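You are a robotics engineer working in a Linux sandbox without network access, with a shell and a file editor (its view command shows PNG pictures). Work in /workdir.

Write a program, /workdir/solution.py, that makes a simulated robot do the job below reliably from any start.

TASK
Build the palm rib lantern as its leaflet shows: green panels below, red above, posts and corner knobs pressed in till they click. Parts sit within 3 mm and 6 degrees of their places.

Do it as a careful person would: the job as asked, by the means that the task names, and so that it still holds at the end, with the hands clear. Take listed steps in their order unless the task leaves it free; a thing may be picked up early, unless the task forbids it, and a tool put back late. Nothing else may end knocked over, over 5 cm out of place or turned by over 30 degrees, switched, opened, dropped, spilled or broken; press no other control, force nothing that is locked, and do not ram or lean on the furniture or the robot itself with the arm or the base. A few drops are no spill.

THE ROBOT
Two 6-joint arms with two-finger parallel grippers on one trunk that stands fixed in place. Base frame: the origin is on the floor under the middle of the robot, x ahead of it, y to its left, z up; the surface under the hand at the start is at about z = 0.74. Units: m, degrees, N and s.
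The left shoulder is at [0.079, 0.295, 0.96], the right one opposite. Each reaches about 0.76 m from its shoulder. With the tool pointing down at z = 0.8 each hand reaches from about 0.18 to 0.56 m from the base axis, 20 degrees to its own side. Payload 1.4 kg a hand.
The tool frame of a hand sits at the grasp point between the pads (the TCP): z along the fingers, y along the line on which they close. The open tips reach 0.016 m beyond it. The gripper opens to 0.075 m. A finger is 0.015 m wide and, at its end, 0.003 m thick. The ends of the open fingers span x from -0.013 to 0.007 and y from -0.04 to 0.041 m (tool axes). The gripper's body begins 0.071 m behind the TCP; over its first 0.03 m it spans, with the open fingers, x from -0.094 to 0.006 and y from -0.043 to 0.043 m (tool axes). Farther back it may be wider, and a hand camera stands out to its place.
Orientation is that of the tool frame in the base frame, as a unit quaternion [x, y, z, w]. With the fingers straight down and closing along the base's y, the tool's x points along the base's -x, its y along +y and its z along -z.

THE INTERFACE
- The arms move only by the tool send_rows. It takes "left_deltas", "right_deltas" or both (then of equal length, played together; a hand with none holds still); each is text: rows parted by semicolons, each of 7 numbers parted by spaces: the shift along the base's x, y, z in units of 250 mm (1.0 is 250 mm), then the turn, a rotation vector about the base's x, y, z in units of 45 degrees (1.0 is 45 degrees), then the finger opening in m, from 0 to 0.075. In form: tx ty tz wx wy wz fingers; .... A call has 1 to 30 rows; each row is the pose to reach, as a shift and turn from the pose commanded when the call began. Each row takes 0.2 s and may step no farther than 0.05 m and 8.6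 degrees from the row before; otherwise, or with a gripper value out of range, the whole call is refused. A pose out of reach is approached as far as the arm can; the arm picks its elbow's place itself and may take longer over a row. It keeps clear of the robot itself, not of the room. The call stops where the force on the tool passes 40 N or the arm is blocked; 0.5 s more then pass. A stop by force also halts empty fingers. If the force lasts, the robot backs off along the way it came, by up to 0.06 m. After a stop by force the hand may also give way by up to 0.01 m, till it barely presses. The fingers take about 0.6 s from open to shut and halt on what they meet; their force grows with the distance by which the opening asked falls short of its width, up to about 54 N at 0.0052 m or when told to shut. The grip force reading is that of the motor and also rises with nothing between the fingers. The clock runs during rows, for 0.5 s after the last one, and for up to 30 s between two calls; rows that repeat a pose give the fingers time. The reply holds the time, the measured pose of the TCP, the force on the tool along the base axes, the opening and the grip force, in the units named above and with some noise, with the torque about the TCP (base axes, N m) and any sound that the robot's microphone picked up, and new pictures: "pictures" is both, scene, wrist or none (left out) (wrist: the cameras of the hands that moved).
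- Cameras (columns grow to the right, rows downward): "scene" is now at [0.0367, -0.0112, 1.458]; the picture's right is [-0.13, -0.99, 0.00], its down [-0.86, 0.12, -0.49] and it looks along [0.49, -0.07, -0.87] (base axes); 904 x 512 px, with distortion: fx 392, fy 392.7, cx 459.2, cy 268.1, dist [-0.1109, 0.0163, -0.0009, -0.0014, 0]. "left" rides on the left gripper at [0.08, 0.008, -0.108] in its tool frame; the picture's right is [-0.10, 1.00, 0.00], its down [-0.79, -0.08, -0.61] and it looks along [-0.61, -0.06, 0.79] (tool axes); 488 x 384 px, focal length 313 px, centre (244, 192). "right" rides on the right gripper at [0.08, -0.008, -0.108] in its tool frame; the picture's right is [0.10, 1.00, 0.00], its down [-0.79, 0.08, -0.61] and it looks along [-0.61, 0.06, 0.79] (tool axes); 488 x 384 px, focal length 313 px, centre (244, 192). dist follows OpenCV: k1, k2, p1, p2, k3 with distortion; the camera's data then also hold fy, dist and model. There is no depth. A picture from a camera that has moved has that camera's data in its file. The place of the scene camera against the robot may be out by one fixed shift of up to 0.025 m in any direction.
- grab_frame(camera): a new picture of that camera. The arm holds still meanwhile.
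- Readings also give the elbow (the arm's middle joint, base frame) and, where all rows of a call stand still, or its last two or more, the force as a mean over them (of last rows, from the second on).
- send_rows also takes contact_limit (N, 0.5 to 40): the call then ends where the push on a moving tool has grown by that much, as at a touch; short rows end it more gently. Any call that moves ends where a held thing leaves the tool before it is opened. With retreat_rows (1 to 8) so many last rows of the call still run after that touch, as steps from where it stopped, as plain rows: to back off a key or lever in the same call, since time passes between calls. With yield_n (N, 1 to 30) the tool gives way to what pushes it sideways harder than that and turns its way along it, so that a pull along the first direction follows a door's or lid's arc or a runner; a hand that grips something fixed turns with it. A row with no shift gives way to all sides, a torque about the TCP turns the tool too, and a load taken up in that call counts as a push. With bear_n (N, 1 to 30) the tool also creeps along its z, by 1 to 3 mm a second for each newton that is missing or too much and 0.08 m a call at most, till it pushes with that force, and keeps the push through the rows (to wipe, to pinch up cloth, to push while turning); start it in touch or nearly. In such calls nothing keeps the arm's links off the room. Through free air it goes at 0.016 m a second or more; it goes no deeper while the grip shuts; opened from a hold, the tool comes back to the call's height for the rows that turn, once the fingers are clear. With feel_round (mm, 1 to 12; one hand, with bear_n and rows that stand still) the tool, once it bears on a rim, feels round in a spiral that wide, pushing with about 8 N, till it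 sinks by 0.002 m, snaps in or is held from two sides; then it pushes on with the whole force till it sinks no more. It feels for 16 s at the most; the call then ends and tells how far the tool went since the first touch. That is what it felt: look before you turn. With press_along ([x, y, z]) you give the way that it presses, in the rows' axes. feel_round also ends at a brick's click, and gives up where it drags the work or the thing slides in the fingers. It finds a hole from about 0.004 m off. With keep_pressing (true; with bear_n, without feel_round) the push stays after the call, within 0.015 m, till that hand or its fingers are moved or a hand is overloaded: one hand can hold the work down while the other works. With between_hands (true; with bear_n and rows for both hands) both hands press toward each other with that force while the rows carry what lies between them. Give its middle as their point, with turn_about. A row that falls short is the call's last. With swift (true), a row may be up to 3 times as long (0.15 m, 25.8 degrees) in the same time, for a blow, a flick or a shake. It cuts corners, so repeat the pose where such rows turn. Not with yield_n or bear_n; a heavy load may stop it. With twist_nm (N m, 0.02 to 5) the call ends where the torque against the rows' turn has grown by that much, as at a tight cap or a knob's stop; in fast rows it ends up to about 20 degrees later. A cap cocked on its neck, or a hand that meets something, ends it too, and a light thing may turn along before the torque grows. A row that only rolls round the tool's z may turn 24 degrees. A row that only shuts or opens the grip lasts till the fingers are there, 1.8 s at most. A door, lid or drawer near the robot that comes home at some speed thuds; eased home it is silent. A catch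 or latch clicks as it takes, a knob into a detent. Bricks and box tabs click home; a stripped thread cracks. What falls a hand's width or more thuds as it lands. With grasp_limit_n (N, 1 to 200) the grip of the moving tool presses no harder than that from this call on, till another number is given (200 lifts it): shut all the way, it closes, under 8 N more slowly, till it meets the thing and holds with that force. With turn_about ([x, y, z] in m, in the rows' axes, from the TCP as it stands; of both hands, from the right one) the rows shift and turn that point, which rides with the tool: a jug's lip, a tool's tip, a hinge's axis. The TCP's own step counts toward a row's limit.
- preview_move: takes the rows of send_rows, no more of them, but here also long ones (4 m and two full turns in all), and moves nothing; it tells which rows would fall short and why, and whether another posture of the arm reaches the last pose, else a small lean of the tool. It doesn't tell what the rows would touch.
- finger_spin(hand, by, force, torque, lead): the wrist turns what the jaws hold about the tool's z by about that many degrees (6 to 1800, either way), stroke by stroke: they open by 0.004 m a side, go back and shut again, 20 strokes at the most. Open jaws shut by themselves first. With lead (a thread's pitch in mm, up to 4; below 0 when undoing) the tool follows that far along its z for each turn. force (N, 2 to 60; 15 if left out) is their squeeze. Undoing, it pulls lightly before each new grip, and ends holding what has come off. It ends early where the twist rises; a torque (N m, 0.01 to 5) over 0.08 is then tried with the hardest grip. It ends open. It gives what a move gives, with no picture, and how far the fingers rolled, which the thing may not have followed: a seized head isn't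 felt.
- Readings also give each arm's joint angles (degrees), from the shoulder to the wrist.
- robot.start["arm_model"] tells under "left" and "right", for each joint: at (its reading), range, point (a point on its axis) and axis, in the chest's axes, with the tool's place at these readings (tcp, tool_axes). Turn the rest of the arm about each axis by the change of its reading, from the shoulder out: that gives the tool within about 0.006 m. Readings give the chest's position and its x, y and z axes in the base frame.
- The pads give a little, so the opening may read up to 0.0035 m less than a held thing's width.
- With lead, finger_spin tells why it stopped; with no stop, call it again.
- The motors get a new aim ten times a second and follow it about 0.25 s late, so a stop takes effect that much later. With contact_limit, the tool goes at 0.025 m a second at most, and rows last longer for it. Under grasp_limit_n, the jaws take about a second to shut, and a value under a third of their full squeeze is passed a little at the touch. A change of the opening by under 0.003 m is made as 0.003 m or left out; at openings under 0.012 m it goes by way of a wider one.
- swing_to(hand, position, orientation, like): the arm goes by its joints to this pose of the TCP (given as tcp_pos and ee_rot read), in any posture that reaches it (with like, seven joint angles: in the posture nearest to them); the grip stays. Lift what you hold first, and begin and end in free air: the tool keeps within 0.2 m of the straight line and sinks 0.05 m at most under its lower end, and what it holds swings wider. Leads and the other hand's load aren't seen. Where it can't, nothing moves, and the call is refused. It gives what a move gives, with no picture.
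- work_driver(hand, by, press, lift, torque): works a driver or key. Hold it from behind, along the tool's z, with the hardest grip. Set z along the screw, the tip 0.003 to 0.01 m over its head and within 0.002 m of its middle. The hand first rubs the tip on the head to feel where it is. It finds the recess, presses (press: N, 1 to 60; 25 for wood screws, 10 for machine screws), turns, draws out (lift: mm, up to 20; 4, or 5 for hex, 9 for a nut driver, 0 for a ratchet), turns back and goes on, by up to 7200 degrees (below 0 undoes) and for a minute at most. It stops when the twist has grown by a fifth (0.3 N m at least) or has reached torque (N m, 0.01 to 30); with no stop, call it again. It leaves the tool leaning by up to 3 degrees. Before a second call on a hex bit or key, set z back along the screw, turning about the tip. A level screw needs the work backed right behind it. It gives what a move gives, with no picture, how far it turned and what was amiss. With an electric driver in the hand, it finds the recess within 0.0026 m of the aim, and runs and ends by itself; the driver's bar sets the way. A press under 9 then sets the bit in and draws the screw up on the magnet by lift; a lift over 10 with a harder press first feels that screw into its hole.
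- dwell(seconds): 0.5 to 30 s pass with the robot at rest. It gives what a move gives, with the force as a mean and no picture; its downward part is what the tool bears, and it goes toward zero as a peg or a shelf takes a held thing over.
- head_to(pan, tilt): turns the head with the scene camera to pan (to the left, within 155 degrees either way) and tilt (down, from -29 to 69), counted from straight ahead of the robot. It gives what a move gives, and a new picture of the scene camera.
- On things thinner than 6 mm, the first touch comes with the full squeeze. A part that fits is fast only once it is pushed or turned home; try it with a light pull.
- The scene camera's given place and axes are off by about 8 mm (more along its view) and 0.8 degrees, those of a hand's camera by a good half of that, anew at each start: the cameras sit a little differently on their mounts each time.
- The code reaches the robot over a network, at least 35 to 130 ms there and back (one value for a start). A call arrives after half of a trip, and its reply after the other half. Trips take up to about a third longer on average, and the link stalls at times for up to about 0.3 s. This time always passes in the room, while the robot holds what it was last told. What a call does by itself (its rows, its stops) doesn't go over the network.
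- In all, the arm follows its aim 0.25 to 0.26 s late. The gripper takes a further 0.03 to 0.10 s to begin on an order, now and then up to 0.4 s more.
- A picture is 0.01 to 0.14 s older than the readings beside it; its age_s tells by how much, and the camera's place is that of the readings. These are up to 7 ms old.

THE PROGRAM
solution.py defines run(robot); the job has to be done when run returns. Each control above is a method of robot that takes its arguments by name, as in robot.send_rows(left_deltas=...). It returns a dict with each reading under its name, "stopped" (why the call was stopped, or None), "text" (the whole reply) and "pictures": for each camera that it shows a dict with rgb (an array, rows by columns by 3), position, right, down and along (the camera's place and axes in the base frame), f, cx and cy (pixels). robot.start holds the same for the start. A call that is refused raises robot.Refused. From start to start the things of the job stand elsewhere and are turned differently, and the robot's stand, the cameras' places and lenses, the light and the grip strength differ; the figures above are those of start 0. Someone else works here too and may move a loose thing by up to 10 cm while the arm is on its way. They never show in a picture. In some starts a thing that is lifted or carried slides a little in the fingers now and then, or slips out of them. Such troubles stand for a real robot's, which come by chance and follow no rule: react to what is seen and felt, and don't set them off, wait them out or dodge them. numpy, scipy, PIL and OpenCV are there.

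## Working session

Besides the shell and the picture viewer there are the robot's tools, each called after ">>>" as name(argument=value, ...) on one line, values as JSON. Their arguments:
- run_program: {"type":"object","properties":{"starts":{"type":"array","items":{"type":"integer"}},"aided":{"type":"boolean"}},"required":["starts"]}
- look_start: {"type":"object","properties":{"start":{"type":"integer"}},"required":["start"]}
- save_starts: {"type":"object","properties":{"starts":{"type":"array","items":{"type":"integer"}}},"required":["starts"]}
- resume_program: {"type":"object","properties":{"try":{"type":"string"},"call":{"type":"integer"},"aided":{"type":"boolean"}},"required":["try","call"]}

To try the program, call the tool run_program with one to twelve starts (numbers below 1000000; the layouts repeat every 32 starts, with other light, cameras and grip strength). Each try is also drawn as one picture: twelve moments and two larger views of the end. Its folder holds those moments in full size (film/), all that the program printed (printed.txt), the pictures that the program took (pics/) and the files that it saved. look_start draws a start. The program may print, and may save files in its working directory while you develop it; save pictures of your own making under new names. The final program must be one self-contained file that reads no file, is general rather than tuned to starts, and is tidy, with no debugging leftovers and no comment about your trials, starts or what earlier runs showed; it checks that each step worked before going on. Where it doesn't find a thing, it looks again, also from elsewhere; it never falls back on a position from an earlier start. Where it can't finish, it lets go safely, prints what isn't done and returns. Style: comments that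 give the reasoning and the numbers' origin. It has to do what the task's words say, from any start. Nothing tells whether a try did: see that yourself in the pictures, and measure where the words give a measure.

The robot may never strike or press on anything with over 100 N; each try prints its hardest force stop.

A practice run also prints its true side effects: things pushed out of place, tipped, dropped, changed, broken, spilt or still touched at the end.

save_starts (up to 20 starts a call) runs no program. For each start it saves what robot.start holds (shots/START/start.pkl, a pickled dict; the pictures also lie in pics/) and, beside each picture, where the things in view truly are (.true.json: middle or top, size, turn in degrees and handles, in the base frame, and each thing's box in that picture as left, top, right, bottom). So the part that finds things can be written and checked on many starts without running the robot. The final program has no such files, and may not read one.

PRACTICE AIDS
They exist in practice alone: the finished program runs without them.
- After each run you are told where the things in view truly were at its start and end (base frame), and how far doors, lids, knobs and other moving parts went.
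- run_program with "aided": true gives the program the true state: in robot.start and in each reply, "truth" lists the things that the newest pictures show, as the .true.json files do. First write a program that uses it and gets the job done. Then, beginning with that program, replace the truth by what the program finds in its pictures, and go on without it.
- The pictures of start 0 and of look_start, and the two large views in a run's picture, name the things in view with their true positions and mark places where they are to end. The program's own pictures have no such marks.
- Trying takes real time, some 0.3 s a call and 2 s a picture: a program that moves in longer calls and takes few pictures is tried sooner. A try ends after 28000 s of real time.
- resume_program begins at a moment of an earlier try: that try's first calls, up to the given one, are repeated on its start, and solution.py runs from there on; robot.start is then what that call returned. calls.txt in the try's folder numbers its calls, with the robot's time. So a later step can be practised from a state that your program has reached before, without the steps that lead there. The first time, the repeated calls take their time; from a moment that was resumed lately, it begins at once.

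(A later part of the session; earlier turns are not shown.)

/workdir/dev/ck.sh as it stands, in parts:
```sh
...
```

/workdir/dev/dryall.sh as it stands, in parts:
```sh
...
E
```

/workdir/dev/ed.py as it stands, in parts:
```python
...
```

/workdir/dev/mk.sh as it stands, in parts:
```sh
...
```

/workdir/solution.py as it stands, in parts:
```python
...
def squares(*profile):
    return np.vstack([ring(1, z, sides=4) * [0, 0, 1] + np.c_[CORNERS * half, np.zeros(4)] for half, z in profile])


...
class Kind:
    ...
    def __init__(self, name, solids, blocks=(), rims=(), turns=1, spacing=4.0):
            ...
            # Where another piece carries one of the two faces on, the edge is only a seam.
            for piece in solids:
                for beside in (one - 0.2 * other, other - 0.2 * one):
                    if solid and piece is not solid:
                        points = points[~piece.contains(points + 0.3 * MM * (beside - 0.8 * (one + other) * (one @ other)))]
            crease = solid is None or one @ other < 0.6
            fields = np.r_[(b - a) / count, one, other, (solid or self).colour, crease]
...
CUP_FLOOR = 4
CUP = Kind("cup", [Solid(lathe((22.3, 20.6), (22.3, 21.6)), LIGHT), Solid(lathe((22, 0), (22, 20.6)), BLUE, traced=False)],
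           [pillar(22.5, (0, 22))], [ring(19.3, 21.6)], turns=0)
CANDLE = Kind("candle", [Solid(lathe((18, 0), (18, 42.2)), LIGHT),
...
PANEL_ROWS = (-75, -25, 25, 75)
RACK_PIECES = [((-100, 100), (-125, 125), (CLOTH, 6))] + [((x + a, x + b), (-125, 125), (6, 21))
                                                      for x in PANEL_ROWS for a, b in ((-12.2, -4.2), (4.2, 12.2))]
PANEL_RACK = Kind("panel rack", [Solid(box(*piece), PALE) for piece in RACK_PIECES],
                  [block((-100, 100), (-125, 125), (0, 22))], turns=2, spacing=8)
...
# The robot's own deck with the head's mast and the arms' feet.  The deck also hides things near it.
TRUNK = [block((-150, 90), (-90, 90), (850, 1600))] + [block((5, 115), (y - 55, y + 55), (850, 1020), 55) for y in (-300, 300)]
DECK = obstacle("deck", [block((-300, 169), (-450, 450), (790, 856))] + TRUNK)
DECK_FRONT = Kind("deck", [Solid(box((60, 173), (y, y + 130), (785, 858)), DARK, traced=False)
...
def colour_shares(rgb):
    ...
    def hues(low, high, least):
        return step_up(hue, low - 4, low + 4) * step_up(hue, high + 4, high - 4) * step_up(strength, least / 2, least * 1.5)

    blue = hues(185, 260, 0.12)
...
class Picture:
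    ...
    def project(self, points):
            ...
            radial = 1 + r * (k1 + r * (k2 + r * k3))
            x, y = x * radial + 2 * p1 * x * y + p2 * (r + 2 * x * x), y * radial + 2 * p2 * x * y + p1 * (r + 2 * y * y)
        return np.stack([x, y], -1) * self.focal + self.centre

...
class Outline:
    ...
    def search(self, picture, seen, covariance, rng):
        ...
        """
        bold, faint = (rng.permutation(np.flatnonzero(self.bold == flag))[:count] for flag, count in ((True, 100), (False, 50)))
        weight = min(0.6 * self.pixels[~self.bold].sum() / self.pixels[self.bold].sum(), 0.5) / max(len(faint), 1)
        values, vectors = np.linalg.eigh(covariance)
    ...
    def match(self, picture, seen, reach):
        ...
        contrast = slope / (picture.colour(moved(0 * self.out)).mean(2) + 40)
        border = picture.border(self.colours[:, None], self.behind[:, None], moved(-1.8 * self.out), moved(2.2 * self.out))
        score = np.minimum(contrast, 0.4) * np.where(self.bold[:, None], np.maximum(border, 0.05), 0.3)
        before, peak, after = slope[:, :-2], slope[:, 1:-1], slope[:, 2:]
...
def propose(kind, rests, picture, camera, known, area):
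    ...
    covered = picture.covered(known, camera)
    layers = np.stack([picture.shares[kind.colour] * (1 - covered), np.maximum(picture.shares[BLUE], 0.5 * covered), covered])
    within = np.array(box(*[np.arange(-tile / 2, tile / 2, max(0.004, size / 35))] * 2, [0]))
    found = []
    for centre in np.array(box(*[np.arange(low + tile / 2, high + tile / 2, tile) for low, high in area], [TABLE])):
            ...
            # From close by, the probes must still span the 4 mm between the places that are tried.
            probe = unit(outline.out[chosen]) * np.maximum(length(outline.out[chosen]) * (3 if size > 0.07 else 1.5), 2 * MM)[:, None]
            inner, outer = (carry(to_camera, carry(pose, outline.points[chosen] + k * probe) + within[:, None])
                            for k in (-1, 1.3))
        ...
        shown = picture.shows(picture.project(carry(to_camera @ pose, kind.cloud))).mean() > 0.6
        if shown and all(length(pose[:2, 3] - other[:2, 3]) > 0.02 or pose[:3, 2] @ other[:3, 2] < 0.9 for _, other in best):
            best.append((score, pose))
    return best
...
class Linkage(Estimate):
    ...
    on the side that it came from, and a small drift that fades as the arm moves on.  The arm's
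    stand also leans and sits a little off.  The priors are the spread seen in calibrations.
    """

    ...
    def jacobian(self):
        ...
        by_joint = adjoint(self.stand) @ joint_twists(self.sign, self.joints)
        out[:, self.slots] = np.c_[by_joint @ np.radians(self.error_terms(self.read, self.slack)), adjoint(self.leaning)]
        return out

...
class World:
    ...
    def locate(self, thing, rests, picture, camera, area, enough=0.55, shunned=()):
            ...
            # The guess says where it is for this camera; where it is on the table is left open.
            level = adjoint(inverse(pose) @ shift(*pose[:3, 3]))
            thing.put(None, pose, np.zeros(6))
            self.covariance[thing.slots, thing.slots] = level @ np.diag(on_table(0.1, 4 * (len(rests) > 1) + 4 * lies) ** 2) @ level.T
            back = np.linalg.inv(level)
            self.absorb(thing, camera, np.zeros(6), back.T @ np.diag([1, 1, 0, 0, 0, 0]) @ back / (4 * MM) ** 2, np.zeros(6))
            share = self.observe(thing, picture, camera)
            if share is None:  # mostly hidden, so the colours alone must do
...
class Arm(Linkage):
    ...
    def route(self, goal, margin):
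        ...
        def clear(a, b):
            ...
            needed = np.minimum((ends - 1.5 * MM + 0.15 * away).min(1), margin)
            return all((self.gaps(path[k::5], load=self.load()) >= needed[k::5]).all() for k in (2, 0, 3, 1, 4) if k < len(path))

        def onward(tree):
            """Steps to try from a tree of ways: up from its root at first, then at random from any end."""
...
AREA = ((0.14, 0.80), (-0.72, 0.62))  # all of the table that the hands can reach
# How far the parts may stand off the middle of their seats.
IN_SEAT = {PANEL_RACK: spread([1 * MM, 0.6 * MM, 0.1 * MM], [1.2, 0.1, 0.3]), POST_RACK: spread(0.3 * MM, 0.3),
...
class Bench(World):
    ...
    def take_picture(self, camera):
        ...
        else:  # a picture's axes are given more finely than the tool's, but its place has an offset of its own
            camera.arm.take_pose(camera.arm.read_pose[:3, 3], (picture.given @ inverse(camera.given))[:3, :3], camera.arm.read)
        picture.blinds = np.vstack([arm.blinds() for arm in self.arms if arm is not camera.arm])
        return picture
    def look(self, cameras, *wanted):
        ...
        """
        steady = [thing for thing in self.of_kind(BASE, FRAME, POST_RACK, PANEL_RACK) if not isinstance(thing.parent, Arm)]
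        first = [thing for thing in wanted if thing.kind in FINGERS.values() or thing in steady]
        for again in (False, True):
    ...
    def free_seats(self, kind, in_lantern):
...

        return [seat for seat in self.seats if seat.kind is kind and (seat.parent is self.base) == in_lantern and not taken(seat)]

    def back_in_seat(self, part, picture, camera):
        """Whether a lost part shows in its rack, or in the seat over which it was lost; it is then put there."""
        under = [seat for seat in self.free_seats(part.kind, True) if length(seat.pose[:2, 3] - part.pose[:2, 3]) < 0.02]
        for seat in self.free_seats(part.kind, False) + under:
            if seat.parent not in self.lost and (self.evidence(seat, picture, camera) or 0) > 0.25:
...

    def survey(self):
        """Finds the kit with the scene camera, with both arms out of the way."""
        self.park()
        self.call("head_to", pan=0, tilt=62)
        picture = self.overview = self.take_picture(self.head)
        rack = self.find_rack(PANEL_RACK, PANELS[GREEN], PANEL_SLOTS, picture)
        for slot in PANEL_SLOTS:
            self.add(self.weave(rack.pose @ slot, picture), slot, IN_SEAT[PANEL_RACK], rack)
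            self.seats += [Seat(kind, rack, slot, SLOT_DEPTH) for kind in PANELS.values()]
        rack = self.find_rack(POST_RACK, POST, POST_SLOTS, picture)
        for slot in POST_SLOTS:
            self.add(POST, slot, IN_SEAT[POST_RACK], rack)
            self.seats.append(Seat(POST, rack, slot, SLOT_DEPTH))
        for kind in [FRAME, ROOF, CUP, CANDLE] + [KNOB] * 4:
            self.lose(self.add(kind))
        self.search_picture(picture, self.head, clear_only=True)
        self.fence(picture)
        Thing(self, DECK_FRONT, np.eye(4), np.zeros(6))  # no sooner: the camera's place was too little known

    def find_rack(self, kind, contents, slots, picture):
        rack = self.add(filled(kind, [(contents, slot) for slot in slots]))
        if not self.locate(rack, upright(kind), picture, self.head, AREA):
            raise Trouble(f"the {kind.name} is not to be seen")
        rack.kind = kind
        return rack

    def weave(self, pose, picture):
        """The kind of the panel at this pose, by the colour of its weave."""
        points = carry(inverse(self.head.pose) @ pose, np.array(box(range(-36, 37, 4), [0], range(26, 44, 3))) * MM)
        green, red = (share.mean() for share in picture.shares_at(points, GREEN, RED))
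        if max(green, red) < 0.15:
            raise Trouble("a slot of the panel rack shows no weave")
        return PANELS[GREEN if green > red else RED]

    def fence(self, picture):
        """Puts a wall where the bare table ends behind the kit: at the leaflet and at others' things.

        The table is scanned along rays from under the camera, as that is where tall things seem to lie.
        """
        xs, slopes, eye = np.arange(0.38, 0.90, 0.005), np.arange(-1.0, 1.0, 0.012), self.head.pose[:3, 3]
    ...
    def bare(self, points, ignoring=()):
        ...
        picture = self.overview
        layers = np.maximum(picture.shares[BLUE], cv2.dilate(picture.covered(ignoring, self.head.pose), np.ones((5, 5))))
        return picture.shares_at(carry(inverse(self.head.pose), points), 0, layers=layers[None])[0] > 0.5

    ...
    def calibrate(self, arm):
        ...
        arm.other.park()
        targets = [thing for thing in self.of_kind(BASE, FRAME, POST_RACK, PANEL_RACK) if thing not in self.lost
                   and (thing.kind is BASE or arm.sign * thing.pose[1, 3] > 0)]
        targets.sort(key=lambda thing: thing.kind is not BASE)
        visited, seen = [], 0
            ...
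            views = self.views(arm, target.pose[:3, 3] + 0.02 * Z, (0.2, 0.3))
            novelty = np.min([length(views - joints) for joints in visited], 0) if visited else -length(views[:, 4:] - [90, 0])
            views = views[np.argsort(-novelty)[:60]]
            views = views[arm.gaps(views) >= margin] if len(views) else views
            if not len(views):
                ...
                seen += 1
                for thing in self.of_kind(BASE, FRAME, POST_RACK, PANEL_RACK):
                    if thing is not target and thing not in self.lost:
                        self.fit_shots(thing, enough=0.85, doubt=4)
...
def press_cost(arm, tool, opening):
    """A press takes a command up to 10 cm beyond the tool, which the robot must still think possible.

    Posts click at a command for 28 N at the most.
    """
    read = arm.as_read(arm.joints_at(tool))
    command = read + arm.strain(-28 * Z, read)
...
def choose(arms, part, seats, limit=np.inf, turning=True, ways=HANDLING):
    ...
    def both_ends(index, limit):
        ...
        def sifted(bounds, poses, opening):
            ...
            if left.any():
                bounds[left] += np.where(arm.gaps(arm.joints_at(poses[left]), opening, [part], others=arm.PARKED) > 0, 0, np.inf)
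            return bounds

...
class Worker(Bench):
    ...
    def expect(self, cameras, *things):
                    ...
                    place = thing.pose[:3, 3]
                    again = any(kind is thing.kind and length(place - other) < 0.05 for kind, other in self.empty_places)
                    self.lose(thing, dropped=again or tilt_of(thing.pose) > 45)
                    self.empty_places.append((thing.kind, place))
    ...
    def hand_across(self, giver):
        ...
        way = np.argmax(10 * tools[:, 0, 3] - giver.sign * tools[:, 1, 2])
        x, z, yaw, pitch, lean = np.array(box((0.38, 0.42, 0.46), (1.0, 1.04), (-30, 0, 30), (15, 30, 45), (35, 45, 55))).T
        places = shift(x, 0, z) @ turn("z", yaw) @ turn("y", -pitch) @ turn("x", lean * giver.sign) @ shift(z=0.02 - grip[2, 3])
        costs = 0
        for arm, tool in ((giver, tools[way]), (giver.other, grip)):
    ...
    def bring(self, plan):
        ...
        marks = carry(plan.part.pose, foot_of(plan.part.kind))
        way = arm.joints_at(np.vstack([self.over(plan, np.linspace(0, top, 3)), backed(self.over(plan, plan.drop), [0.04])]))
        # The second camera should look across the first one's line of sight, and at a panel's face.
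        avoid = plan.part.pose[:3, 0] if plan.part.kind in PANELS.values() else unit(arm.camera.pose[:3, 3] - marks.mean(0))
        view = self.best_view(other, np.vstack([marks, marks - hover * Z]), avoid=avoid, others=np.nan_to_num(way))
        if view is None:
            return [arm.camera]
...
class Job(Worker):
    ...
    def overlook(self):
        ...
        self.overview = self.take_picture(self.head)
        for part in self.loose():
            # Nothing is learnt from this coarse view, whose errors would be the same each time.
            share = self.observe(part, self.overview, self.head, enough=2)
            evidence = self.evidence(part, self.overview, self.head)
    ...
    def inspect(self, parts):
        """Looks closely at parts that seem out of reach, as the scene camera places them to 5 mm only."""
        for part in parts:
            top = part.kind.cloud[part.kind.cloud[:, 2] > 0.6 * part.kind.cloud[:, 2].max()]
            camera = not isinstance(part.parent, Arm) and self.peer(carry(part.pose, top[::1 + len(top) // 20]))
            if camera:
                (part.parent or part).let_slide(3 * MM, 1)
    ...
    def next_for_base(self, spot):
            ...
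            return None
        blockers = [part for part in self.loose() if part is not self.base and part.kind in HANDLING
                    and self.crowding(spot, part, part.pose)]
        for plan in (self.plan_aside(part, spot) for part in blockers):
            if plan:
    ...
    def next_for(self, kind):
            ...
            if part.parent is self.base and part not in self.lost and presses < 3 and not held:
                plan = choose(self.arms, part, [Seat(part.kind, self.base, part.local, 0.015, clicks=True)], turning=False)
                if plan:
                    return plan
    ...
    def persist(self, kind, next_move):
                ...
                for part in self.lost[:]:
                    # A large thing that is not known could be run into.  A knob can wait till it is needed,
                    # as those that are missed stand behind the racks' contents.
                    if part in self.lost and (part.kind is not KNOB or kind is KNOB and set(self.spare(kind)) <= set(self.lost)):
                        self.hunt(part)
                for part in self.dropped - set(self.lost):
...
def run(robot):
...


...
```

```bash
cd /workdir && grep -l Traceback runs/0[34]*/{dev,printed}.txt 2>/dev/null | head; cat > /tmp/e.py <<'E'
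exec(open('/workdir/dev/ed.py').read())
# ---- p2
sub('p2','''            for piece in solids:
                for beside in (one - 0.2 * other, other - 0.2 * one):
                    if solid and piece is not solid:
                        points = points[~piece.contains(points + 0.3 * MM * (beside - 0.8 * (one + other) * (one @ other)))]
''','''            for piece, beside in itertools.product(solids, (one - 0.2 * other, other - 0.2 * one)):
                if solid and piece is not solid:
                    past_edge = 0.3 * MM * (beside - 0.8 * (one + other) * (one @ other))
                    points = points[~piece.contains(points + past_edge)]
''')
sub('p2','''LIGHT), Solid(lathe((22, 0), (22, 20.6)), BLUE, traced=False)],
''','''LIGHT),
                   Solid(lathe((22, 0), (22, 20.6)), BLUE, traced=False)],  # the bare metal mirrors the table
''')
sub('p2','''TRUNK = [block((-150, 90), (-90, 90), (850, 1600))] + [block((5, 115), (y - 55, y + 55), (850, 1020), 55) for y in (-300, 300)]
''','''TRUNK = [block((-150, 90), (-90, 90), (850, 1600)),
         *(block((5, 115), (y - 55, y + 55), (850, 1020), 55) for y in (-300, 300))]
''')
sub('p2','''    return np.vstack([ring(1, z, sides=4) * [0, 0, 1] + np.c_[CORNERS * half, np.zeros(4)] for half, z in profile])
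''','''    return np.vstack([np.c_[CORNERS * half, np.full(4, z, float)] for half, z in profile])
''')
sub('p2','''RACK_PIECES = [((-100, 100), (-125, 125), (CLOTH, 6))] + [((x + a, x + b), (-125, 125), (6, 21))
                                                      for x in PANEL_ROWS for a, b in ((-12.2, -4.2), (4.2, 12.2))]
''','''RACK_PIECES = [((-100, 100), (-125, 125), (CLOTH, 6)),
               *(((x + a, x + b), (-125, 125), (6, 21)) for x in PANEL_ROWS for a, b in ((-12.2, -4.2), (4.2, 12.2)))]
''')
# ---- p3
sub('p3','''        return step_up(hue, low - 4, low + 4) * step_up(hue, high + 4, high - 4) * step_up(strength, least / 2, least * 1.5)
''','''        within = step_up(hue, low - 4, low + 4) * step_up(hue, high + 4, high - 4)
        return within * step_up(strength, least / 2, least * 1.5)
''')
sub('p3','''            x, y = x * radial + 2 * p1 * x * y + p2 * (r + 2 * x * x), y * radial + 2 * p2 * x * y + p1 * (r + 2 * y * y)
''','''            x, y = (x * radial + 2 * p1 * x * y + p2 * (r + 2 * x * x),
                    y * radial + 2 * p2 * x * y + p1 * (r + 2 * y * y))
''')
sub('p3','''        bold, faint = (rng.permutation(np.flatnonzero(self.bold == flag))[:count] for flag, count in ((True, 100), (False, 50)))
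''','''        bold = rng.permutation(np.flatnonzero(self.bold))[:100]
        faint = rng.permutation(np.flatnonzero(~self.bold))[:50]
''')
sub('p3','''        border = picture.border(self.colours[:, None], self.behind[:, None], moved(-1.8 * self.out), moved(2.2 * self.out))
''','''        inner, outer = moved(-1.8 * self.out), moved(2.2 * self.out)
        border = picture.border(self.colours[:, None], self.behind[:, None], inner, outer)
''')
sub('p3','''    layers = np.stack([picture.shares[kind.colour] * (1 - covered), np.maximum(picture.shares[BLUE], 0.5 * covered), covered])
''','''    layers = np.stack([picture.shares[kind.colour] * (1 - covered), np.maximum(picture.shares[BLUE], 0.5 * covered),
                       covered])
''')
sub('p3','''            probe = unit(outline.out[chosen]) * np.maximum(length(outline.out[chosen]) * (3 if size > 0.07 else 1.5), 2 * MM)[:, None]
''','''            out = outline.out[chosen]
            probe = unit(out) * np.maximum(length(out) * (3 if size > 0.07 else 1.5), 2 * MM)[:, None]
''')
sub('p3','''        if shown and all(length(pose[:2, 3] - other[:2, 3]) > 0.02 or pose[:3, 2] @ other[:3, 2] < 0.9 for _, other in best):
''','''        new = all(length(pose[:2, 3] - other[:2, 3]) > 0.02 or pose[:3, 2] @ other[:3, 2] < 0.9 for _, other in best)
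        if shown and new:
''')
# ---- p4
sub('p4','''        out[:, self.slots] = np.c_[by_joint @ np.radians(self.error_terms(self.read, self.slack)), adjoint(self.leaning)]
''','''        by_error = by_joint @ np.radians(self.error_terms(self.read, self.slack))
        out[:, self.slots] = np.c_[by_error, adjoint(self.leaning)]
''')
sub('p4','''            thing.put(None, pose, np.zeros(6))
            self.covariance[thing.slots, thing.slots] = level @ np.diag(on_table(0.1, 4 * (len(rests) > 1) + 4 * lies) ** 2) @ level.T
            back = np.linalg.inv(level)
            self.absorb(thing, camera, np.zeros(6), back.T @ np.diag([1, 1, 0, 0, 0, 0]) @ back / (4 * MM) ** 2, np.zeros(6))
''','''            thing.put(None, pose, np.zeros(6))
            thing.let_slide(0.1, 4 * (len(rests) > 1) + 4 * lies)
            sideways = adjoint(inverse(shift(*pose[:3, 3])) @ pose)[:2] / (4 * MM)
            self.absorb(thing, camera, np.zeros(6), sideways.T @ sideways, np.zeros(6))
''')
sub('p4','''            level = adjoint(inverse(pose) @ shift(*pose[:3, 3]))
''','')
sub('p4','''    stand also leans and sits a little off.  The priors are the spread seen in calibrations.
''','''    stand also leans and sits a little off.  The priors allow for the stated 2 to 6 degrees at the
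    tool; sag (degrees per N m) and backlash (degrees) are measured with the hand's camera.
''')
# ---- p5
sub('p5','''            return all((self.gaps(path[k::5], load=self.load()) >= needed[k::5]).all() for k in (2, 0, 3, 1, 4) if k < len(path))
''','''            return all((self.gaps(path[k::5], load=self.load()) >= needed[k::5]).all()
                       for k in (2, 0, 3, 1, 4) if k < len(path))  # by fifths, as most blocked ways fail at once
''')
# ---- p6
sub('p6','''            camera.arm.take_pose(camera.arm.read_pose[:3, 3], (picture.given @ inverse(camera.given))[:3, :3], camera.arm.read)
''','''            axes = (picture.given @ inverse(camera.given))[:3, :3]
            camera.arm.take_pose(camera.arm.read_pose[:3, 3], axes, camera.arm.read)
''')
sub('p6','''        steady = [thing for thing in self.of_kind(BASE, FRAME, POST_RACK, PANEL_RACK) if not isinstance(thing.parent, Arm)]
''','''        steady = [thing for thing in self.of_kind(*LANDMARKS) if not isinstance(thing.parent, Arm)]
''')
sub('p6','''        targets = [thing for thing in self.of_kind(BASE, FRAME, POST_RACK, PANEL_RACK) if thing not in self.lost
                   and (thing.kind is BASE or arm.sign * thing.pose[1, 3] > 0)]
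''','''        targets = [thing for thing in self.of_kind(*LANDMARKS)
                   if thing not in self.lost and (thing.kind is BASE or arm.sign * thing.pose[1, 3] > 0)]
''')
sub('p6','''                for thing in self.of_kind(BASE, FRAME, POST_RACK, PANEL_RACK):
''','''                for thing in self.of_kind(*LANDMARKS):
''')
sub('p6','''# How far the parts may stand off''','''# Pan and tilt.  The first view takes in all of that area; the others are for a second look.
HEAD_POSES = ((0, 62), (-15, 56), (15, 56), (0, 68))
LANDMARKS = (BASE, FRAME, POST_RACK, PANEL_RACK)  # large enough to tell where a camera is
# How far the parts may stand off''')
sub('p6','''        return [seat for seat in self.seats if seat.kind is kind and (seat.parent is self.base) == in_lantern and not taken(seat)]
''','''        return [seat for seat in self.seats
                if seat.kind is kind and (seat.parent is self.base) == in_lantern and not taken(seat)]
''')
sub('p6','''        under = [seat for seat in self.free_seats(part.kind, True) if length(seat.pose[:2, 3] - part.pose[:2, 3]) < 0.02]
''','''        under = [seat for seat in self.free_seats(part.kind, True) if length((seat.pose - part.pose)[:2, 3]) < 0.02]
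''')
sub('p6','''        layers = np.maximum(picture.shares[BLUE], cv2.dilate(picture.covered(ignoring, self.head.pose), np.ones((5, 5))))
''','''        ignored = cv2.dilate(picture.covered(ignoring, self.head.pose), np.ones((5, 5)))
        layers = np.maximum(picture.shares[BLUE], ignored)
''')
sub('p6','''            novelty = np.min([length(views - joints) for joints in visited], 0) if visited else -length(views[:, 4:] - [90, 0])
            views = views[np.argsort(-novelty)[:60]]
''','''            if visited:
                merits = np.min([length(views - joints) for joints in visited], 0)
            else:  # the first view is taken with a straight wrist
                merits = -length(views[:, 4:] - [90, 0])
            views = views[np.argsort(-merits)[:60]]
''')
cut('p6','''    def survey(self):''','''    def fence(self''','''    def survey(self):
        """Finds the kit with the scene camera, with both arms out of the way."""
        self.park()
        panel_rack, post_rack, panels = self.find_racks()
        for kind, slot in zip(panels, PANEL_SLOTS):
            self.add(kind, slot, IN_SEAT[PANEL_RACK], panel_rack)
            self.seats += [Seat(either, panel_rack, slot, SLOT_DEPTH) for either in PANELS.values()]
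        for slot in POST_SLOTS:
            self.add(POST, slot, IN_SEAT[POST_RACK], post_rack)
            self.seats.append(Seat(POST, post_rack, slot, SLOT_DEPTH))
        for kind in [FRAME, ROOF, CUP, CANDLE] + [KNOB] * 4:
            self.lose(self.add(kind))
        self.search_picture(self.overview, self.head, clear_only=True)
        self.fence(self.overview)
        Thing(self, DECK_FRONT, np.eye(4), np.zeros(6))  # no sooner: the camera's place was too little known

    def find_racks(self):
        """Turns the head till it shows both racks; returns them and the kind of panel in each slot."""
        panel_rack = self.add(filled(PANEL_RACK, [(PANELS[GREEN], slot) for slot in PANEL_SLOTS]))
        post_rack = self.add(filled(POST_RACK, [(POST, slot) for slot in POST_SLOTS]))
        unseen = self.snapshot()
        for pan, tilt in HEAD_POSES:
            self.call("head_to", pan=pan, tilt=tilt)
            picture = self.overview = self.take_picture(self.head)
            if all(self.locate(rack, upright(rack.kind), picture, self.head, AREA) for rack in (panel_rack, post_rack)):
                panels = [self.weave(panel_rack.pose @ slot, picture) for slot in PANEL_SLOTS]
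                if all(panels.count(kind) == 4 for kind in PANELS.values()):
                    panel_rack.kind, post_rack.kind = PANEL_RACK, POST_RACK
                    return panel_rack, post_rack, panels
            self.restore(unseen)
        raise Trouble("the racks with four posts, four green and four red panels are not to be seen")

    def weave(self, pose, picture):
        """The kind of the panel at this pose, by the colour of its weave; None if it shows none."""
        points = carry(inverse(self.head.pose) @ pose, np.array(box(range(-36, 37, 4), [0], range(26, 44, 3))) * MM)
        green, red = (share.mean() for share in picture.shares_at(points, GREEN, RED))
        return PANELS[GREEN if green > red else RED] if max(green, red) >= 0.15 else None

''')
# ---- p7
sub('p7','''                bounds[left] += np.where(arm.gaps(arm.joints_at(poses[left]), opening, [part], others=arm.PARKED) > 0, 0, np.inf)
''','''                gaps = arm.gaps(arm.joints_at(poses[left]), opening, [part], others=arm.PARKED)
                bounds[left] += np.where(gaps > 0, 0, np.inf)
''')
sub('p7','''    """A press takes a command up to 10 cm beyond the tool, which the robot must still think possible.

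    Posts click at a command for 28 N at the most.
    """
''','''    """A press takes a command up to 10 cm beyond the tool, which the robot must still think possible.

    The pushes run from 16 to 40 N; room is asked for the middle one.
    """
''')
# ---- p8
sub('p8','''                    again = any(kind is thing.kind and length(place - other) < 0.05 for kind, other in self.empty_places)
''','''                    again = any(kind is thing.kind and length(place - was) < 0.05 for kind, was in self.empty_places)
''')
sub('p8','''        x, z, yaw, pitch, lean = np.array(box((0.38, 0.42, 0.46), (1.0, 1.04), (-30, 0, 30), (15, 30, 45), (35, 45, 55))).T
        places = shift(x, 0, z) @ turn("z", yaw) @ turn("y", -pitch) @ turn("x", lean * giver.sign) @ shift(z=0.02 - grip[2, 3])
''','''        meetings = box((0.38, 0.42, 0.46), (1.0, 1.04), (-30, 0, 30), (15, 30, 45), (35, 45, 55))
        x, z, yaw, pitch, lean = np.array(meetings).T
        axes = turn("z", yaw) @ turn("y", -pitch) @ turn("x", lean * giver.sign)
        places = shift(x, 0, z) @ axes @ shift(z=0.02 - grip[2, 3])
''')
sub('p8','''        way = arm.joints_at(np.vstack([self.over(plan, np.linspace(0, top, 3)), backed(self.over(plan, plan.drop), [0.04])]))
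''','''        way_down, way_out = self.over(plan, np.linspace(0, top, 3)), backed(self.over(plan, plan.drop), [0.04])
        way = np.nan_to_num(arm.joints_at(np.vstack([way_down, way_out])))
''')
sub('p8','''        avoid = plan.part.pose[:3, 0] if plan.part.kind in PANELS.values() else unit(arm.camera.pose[:3, 3] - marks.mean(0))
        view = self.best_view(other, np.vstack([marks, marks - hover * Z]), avoid=avoid, others=np.nan_to_num(way))
''','''        sight = unit(arm.camera.pose[:3, 3] - marks.mean(0))
        avoid = plan.part.pose[:3, 0] if plan.part.kind in PANELS.values() else sight
        view = self.best_view(other, np.vstack([marks, marks - hover * Z]), avoid=avoid, others=way)
''')
# ---- p9
sub('p9','''        blockers = [part for part in self.loose() if part is not self.base and part.kind in HANDLING
                    and self.crowding(spot, part, part.pose)]
''','''        movable = [part for part in self.loose() if part is not self.base and part.kind in HANDLING]
        blockers = [part for part in movable if self.crowding(spot, part, part.pose)]
''')
sub('p9','''        for part in self.loose():
            plan = part is not self.base and part.kind in HANDLING and self.shut_in(part, spot) and self.plan_aside(part, spot)
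''','''        for part in movable:
            plan = self.shut_in(part, spot) and self.plan_aside(part, spot)
''')
sub('p9','''                plan = choose(self.arms, part, [Seat(part.kind, self.base, part.local, 0.015, clicks=True)], turning=False)
''','''                seat = Seat(part.kind, self.base, part.local, TENON * MM, clicks=True)
                plan = choose(self.arms, part, [seat], turning=False)
''')
sub('p9','''        for part in parts:
            lying = part.parent is None and tilt_of(part.pose) > 45
            plan = self.fetched.count(part) < 3 and (self.plan_aside(part, self.base.pose) or lying and self.plan_lying(part))
''','''        for part in (part for part in parts if self.fetched.count(part) < 3):
            lying = part.parent is None and tilt_of(part.pose) > 45
            plan = self.plan_aside(part, self.base.pose) or lying and self.plan_lying(part)
''')
sub('p9','''                    # A large thing that is not known could be run into.  A knob can wait till it is needed,
                    # as those that are missed stand behind the racks' contents.
                    if part in self.lost and (part.kind is not KNOB or kind is KNOB and set(self.spare(kind)) <= set(self.lost)):
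''','''                    # A large thing that is not known could be run into.  A knob can wait till it is needed,
                    # as the racks' contents may hide it till then.
                    needed = kind is KNOB and set(self.spare(KNOB)) <= set(self.lost)
                    if part in self.lost and (part.kind is not KNOB or needed):
''')
sub('p9','''    except (Trouble, robot.Refused) as trouble:
        print(f"Giving up: {trouble}.")
    job.finish()''','''    except (Trouble, robot.Refused) as trouble:
        print(f"Giving up: {trouble}.")
    finally:
        job.finish()''')
E
python3 /tmp/e.py && awk 'length>120{print FILENAME": "FNR": "$0}' src/*.py; dev/mk.sh; python3 -m pyflakes solution.py 2>&1 | head; grep -n "^ *#\|  # " solution.py | grep -iE "start|trial|run\b|runs|tried|seen|earlier|test" 
```

```text
runs/030_start20/printed.txt
runs/030_start27/printed.txt
runs/030_start31/printed.txt
runs/038_start7/printed.txt
python3.13: No module named pyflakes
114:# Link lengths and joint ranges are those of robot.start["arm_model"]; the arms mirror each other.
315:CLOTH = 0.7  # what stands on the table is seen from this height on
723:            # From close by, the probes must still span the 4 mm between the places that are tried.
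1089:        self.lead = np.zeros(6)  # how far the joints' command has been found to need to run ahead
1366:        self.dropped = set()  # those that may have fallen over, till it has been seen how they lie
1432:            # A post's long edges fit wherever it has slid to, so each height is tried by itself.
1588:        # for 6 cm to either side, unless the table is seen to go on there.
1651:            # The fingers, seen a few times, tie the camera to the tool.
1911:                    if thing.kind in RACKED:  # more likely seen badly than gone
2287:        last = part.pose[:3, 3] if part.pose[2, 3] else [0.4, 0, 0]  # a part that was never seen is at the origin
2484:                    # A large thing that is not known could be run into.  A knob can wait till it is needed,
```

```bash
cd /workdir && for f in runs/030_start20 runs/030_start27 runs/030_start31 runs/038_start7; do echo == $f; tail -4 $f/printed.txt | cut -c1-200; done; ls runs/044_start104/pics | head -30; grep -n "==" runs/044_start104/dev.txt | head -4; cat shots/0/pics/*scene.true.json | head -c 1500
```

```text
== runs/030_start20
           ~~~~~~~~~~~~^^
Refused: 0.0751 is not a number from 0 to 0.075
== runs/030_start27
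           ~~~~~~~~~~~~^^
Refused: 0.0751 is not a number from 0 to 0.075
== runs/030_start31
    ~~~~~~~~~~^^^^^^^^^^^^^^^^^^
  File "solution.py", line 1180, in travel
    raise Trouble(f"the {self.side} arm did not get all the way ({reply['stopped'] or 'out of reach'})")
<run_path>.Trouble: the right arm did not get all the way (out of reach)
== runs/038_start7
    ~~~~~~~~~^^^^^
  File "solution.py", line 1927, in lift
    raise Trouble(f"the {arm.held.kind.name} is too far out to be lifted")
<run_path>.Trouble: the knob is too far out to be lifted
000_left.json
000_left.png
000_right.json
000_right.png
000_scene.json
000_scene.png
004_scene.json
004_scene.png
005_scene.json
005_scene.png
008_right.json
008_right.png
011_right.json
011_right.png
014_right.json
014_right.png
016_right.json
016_right.png
020_right.json
020_right.png
023_right.json
023_right.png
026_right.json
026_right.png
030_left.json
030_left.png
033_left.json
033_left.png
037_left.json
037_left.png
16:== #38 t=114 real=179 wait=65 cpu=27 knob left cost 0.0 pitch 10 drop 0 from 305,75 to 300,440
24:== #57 t=153 real=210 wait=95 cpu=28 base left cost 0.3 pitch 10 drop 0 from 506,53 to 340,0
31:== #75 t=195 real=241 wait=124 cpu=30 cup left cost 0.1 pitch 10 drop 0 from 363,196 to 350,1
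42:== #106 t=273 real=307 wait=184 cpu=35 candle right cost 6.0 pitch 40 drop 0 from 623,-81 to 480,-299
{"time_s": 0.0, "things": [{"name": "lantern base", "centre": [0.534, 0.07, 0.752], "size": [0.15, 0.15, 0.024], "yaw": 92.0, "tilt": 0, "foot_top_z": [0.74, 0.764], "box": [357, 208, 430, 278]}, {"name": "candle cup", "centre": [0.294, 0.237, 0.751], "size": [0.045, 0.045, 0.022], "yaw": 137.0, "tilt": 0, "foot_top_z": [0.74, 0.762], "box": [297, 341, 323, 367]}, {"name": "battery candle", "centre": [0.288, 0.161, 0.771], "size": [0.036, 0.036, 0.062], "yaw": -117.0, "tilt": 0, "foot_top_z": [0.74, 0.802], "box": [336, 339, 361, 364]}, {"name": "green woven panel", "centre": [0.385, 0.419, 0.776], "size": [0.106, 0.006, 0.06], "yaw": -90.0, "tilt": 0, "foot_top_z": [0.746, 0.806], "box": [187, 304, 252, 322]}, {"name": "green woven panel", "centre": [0.435, 0.291, 0.776], "size": [0.106, 0.006, 0.06], "yaw": -90.0, "tilt": 0, "foot_top_z": [0.746, 0.806], "box": [255, 276, 314, 294]}, {"name": "green woven panel", "centre": [0.535, 0.419, 0.776], "size": [0.106, 0.006, 0.06], "yaw": -90.0, "tilt": 0, "foot_top_z": [0.746, 0.806], "box": [202, 245, 260, 255]}, {"name": "green woven panel", "centre": [0.485, 0.291, 0.776], "size": [0.106, 0.006, 0.06], "yaw": -90.0, "tilt": 0, "foot_top_z": [0.746, 0.806], "box": [256, 254, 315, 273]}, {"name": "red woven panel", "centre": [0.435, 0.419, 0.776], "size": [0.106, 0.006, 0.06], "yaw": -90.0, "tilt": 0, "foot_top_z": [0.746, 0.806], "box": [192, 281, 254, 298]}, {"name": "red woven panel", "centre": [0.385, 0.291, 0.776], "size": 
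```

```bash
cd /workdir && ls runs/044_start104/pics | grep -E '^0(7[5-9]|8[0-9])' ; python3 - <<'E'
import glob
from PIL import Image
fs=sorted(glob.glob('/workdir/runs/044_start104/pics/0[78]?_left.png'))
fs=[f for f in fs if int(f.split('/')[-1][:3])>75][:2]
im=Image.new('RGB',(976,384))
for i,f in enumerate(fs): im.paste(Image.open(f),(488*i,0))
im.save('/tmp/m.png'); print(fs)
E
```

```text
076_left.json
076_left.png
079_left.json
079_left.png
081_left.json
081_left.png
['/workdir/runs/044_start104/pics/076_left.png', '/workdir/runs/044_start104/pics/079_left.png']
```

View /tmp/m.png

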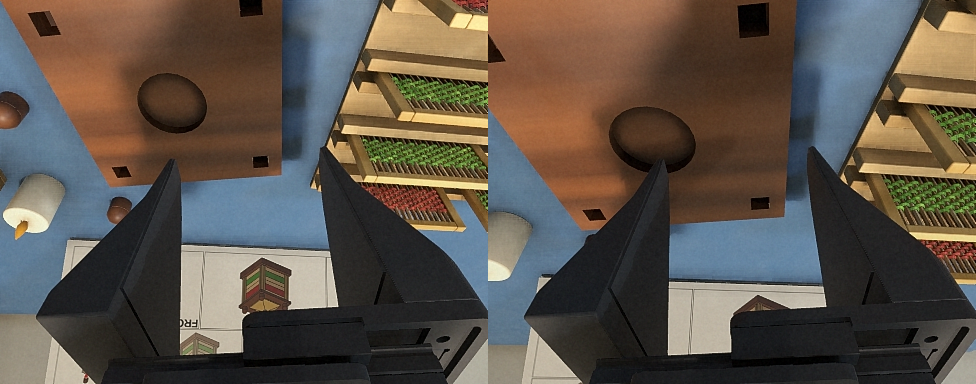

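```bash
cd /workdir && python3 - <<'E'
import glob
from PIL import Image
fs=sorted(glob.glob('/workdir/runs/044_start104/pics/*_left.png'))
fs=[f for f in fs if int(f.split('/')[-1][:3])>92][:2]
im=Image.new('RGB',(976,384))
for i,f in enumerate(fs): im.paste(Image.open(f),(488*i,0))
im.save('/tmp/m.png'); print(fs)
E
```

```text
['/workdir/runs/044_start104/pics/097_left.png', '/workdir/runs/044_start104/pics/099_left.png']
```

View /tmp/m.png

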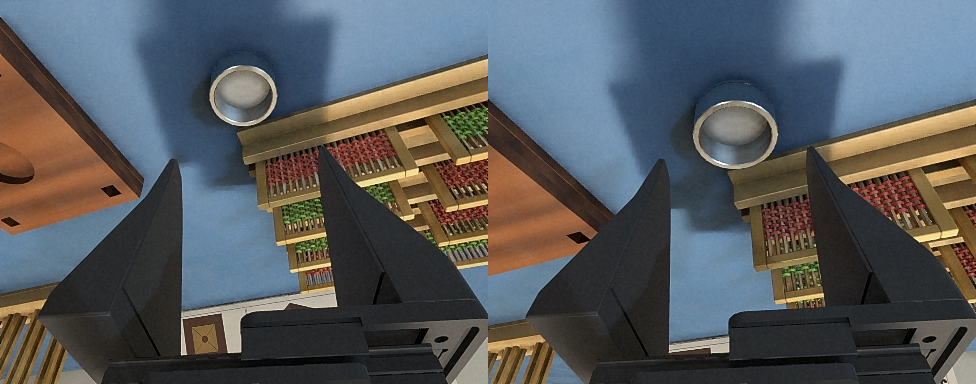

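```bash
cd /workdir && export OMP_NUM_THREADS=1 OPENBLAS_NUM_THREADS=1 && python3 - <<'E'
exec(open('/workdir/dev/ed.py').read())
sub('p9','''    except (Trouble, robot.Refused) as trouble:
        print(f"Giving up: {trouble}.")
    finally:
        job.finish()''','''    except Exception as trouble:  # whatever has gone wrong, the hands must let go and get clear
        print(f"Giving up: {trouble}.")
    job.finish()''')
E
cp /tmp/d.txt /tmp/d_old.txt; mv /tmp/laycache /tmp/laycache_old; head -5 dev/replay.py; dev/ck.sh - ; time dev/dryall.sh
```

```text
# offline: exec this; readlog(run), relook(run, n) -> bench, camera, wanted, picture as at look #n
exec(open('/workdir/dev/load.py').read())
exec(open('/workdir/dev/harness.py').read().split('_look = Bench.look')[0]); exec('def where' + open('/workdir/dev/harness.py').read().split('def where')[1])
def rundir(run): return glob.glob('/workdir/runs/%03d_*' % run)[0] if isinstance(run, int) else '/workdir/runs/' + run
def readlog(run):
CK = None
0 4s rooR:0.2/10>500,-540 basL:0.2/10>340,0 
1 4s rooR:0.0/10>480,-560 knoL:0.0/10>300,160 basL:0.3/10>340,0 
2 5s knoR:0.0/10>380,-379 basL:0.4/15>350,-15 knoR:6.6/50>440,-299 
3 9s rooR:0.1/10>540,-319 canL:0.0/10>340,300 knoR:0.0/10>380,-399 knoL:0.0/10>300,540 basL:0.2/10>350,0 
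4 5s rooR:0.0/15>380,-540 knoR:0.0/10>320,-159 knoL:0.0/10>380,220 knoR:0.0/10>300,-359 basL:0.3/15>350,0 
5 4s rooR:0.0/10>440,-560 basL:0.3/10>340,15 
6 13s rooR:0.2/10>420,-560 cupR:0.0/10>300,120 canL:0.0/10>380,400 basR:0.4/15>320,-45 
7 5s basR:0.3/10>340,-30 
8 6s knoL:0.0/10>300,160 basL:0.3/10>350,0 canR:6.2/40>380,-500 knoR:5.2/45>340,240 
9 5s rooR:0.1/10>380,-459 basL:0.4/10>310,-15 
10 8s rooR:0.1/10>380,-459 knoL:0.0/10>340,220 basL:0.1/10>340,30 knoR:9.0/52>500,-279 
11 6s rooR:0.1/10>500,-459 basL:0.4/10>340,-30 
12 6s knoR:0.1/10>440,-540 basR:0.3/10>340,-30 
13 7s rooR:0.2/10>500,-379 knoL:0.1/10>320,160 knoR:0.0/10>380,-480 knoR:0.1/10>320,-359 knoR:0.0/10>320,-439 basL:0.2/10>340,0 
14 12s knoR:0.0/10>460,-399 knoR:0.5/20>540,-419 basL:0.2/10>320,45 
15 9s basL:0.3/10>340,-30 
16 9s canR:0.0/10>380,-379 knoL:0.0/10>340,380 knoR:0.0/10>480,-79 basL:0.2/10>350,0 cupL:5.6/45>320,-159 knoR:14.2/53>440,-379 
17 7s rooR:0.1/10>540,-359 basL:0.2/10>340,0 
18 15s basR:0.3/10>340,-15 
19 10s rooR:0.0/10>380,-480 knoR:0.1/10>320,-379 basL:0.3/10>360,15 
20 11s canR:0.0/10>380,-299 knoL:0.2/10>440,400 basR:0.4/10>360,-30 
21 6s rooR:0.1/10>360,-359 cupR:0.0/10>380,-480 basL:0.2/10>310,45 
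22 7s rooR:0.1/10>500,-459 knoL:0.0/10>320,440 basL:0.3/10>340,0 
23 10s cupR:0.0/10>440,-419 basL:0.2/10>340,0 
24 7s rooL:0.1/10>320,560 basL:0.2/10>340,30 
25 33s rooR:0.1/10>480,-439 basL:0.2/10>360,0 knoR:11.2/51>380,-459 
26 10s knoR:0.0/10>420,-379 knoL:0.1/10>320,560 basL:0.3/10>310,30 cupL:9.0/10>520,440 
27 9s rooR:0.0/10>440,-480 knoR:3.9/40>540,-419 basL:0.2/10>340,-30 
28 7s rooR:0.1/10>420,-560 cupL:0.0/10>340,300 knoL:0.0/15>380,200 knoL:1.8/30>340,-219 basL:0.2/15>350,15 
29 13s basL:0.3/10>360,45 
30 4s rooR:0.0/10>480,-520 basL:0.2/10>330,0 
31 14s cupL:0.0/10>380,500 basR:0.3/10>350,45 
real	7m39.689s
user	14m9.039s
sys	0m8.508s
```

```bash
cd /workdir && python3 - <<'E'
a=[l.split() for l in open('/tmp/d_old.txt')]; b=[l.split() for l in open('/tmp/d.txt')]
for x,y in zip(a,b):
    d=[(p,q) for p,q in zip(x[2:],y[2:]) if p[:4]!=q[:4]]
    print(x[0],len(x),len(y),len(d), end=' | ')
E
cat > dev/x7.py <<'E'

# ---- the first head pose shows no table, so the second look is exercised
HEAD_POSES = ((0, 0),) + HEAD_POSES[1 + int(time.time()) % 3:]
print(HEAD_POSES)
E
dev/ck.sh - dev/x7.py
```

```text
0 24 23 1 | 1 25 24 1 | 2 24 24 0 | 3 27 27 4 | 4 26 26 2 | 5 25 23 1 | 6 25 25 2 | 7 22 22 0 | 8 26 26 0 | 9 23 23 0 | 10 25 25 0 | 11 24 23 1 | 12 30 23 18 | 13 28 28 0 | 14 26 23 17 | 15 22 22 0 | 16 28 28 0 | 17 24 24 0 | 18 22 22 0 | 19 25 25 0 | 20 24 24 0 | 21 24 24 0 | 22 25 25 0 | 23 23 23 0 | 24 23 23 0 | 25 25 25 0 | 26 25 25 2 | 27 25 25 0 | 28 27 27 0 | 29 24 22 0 | 30 24 23 1 | 31 24 24 0 | CK = None
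```

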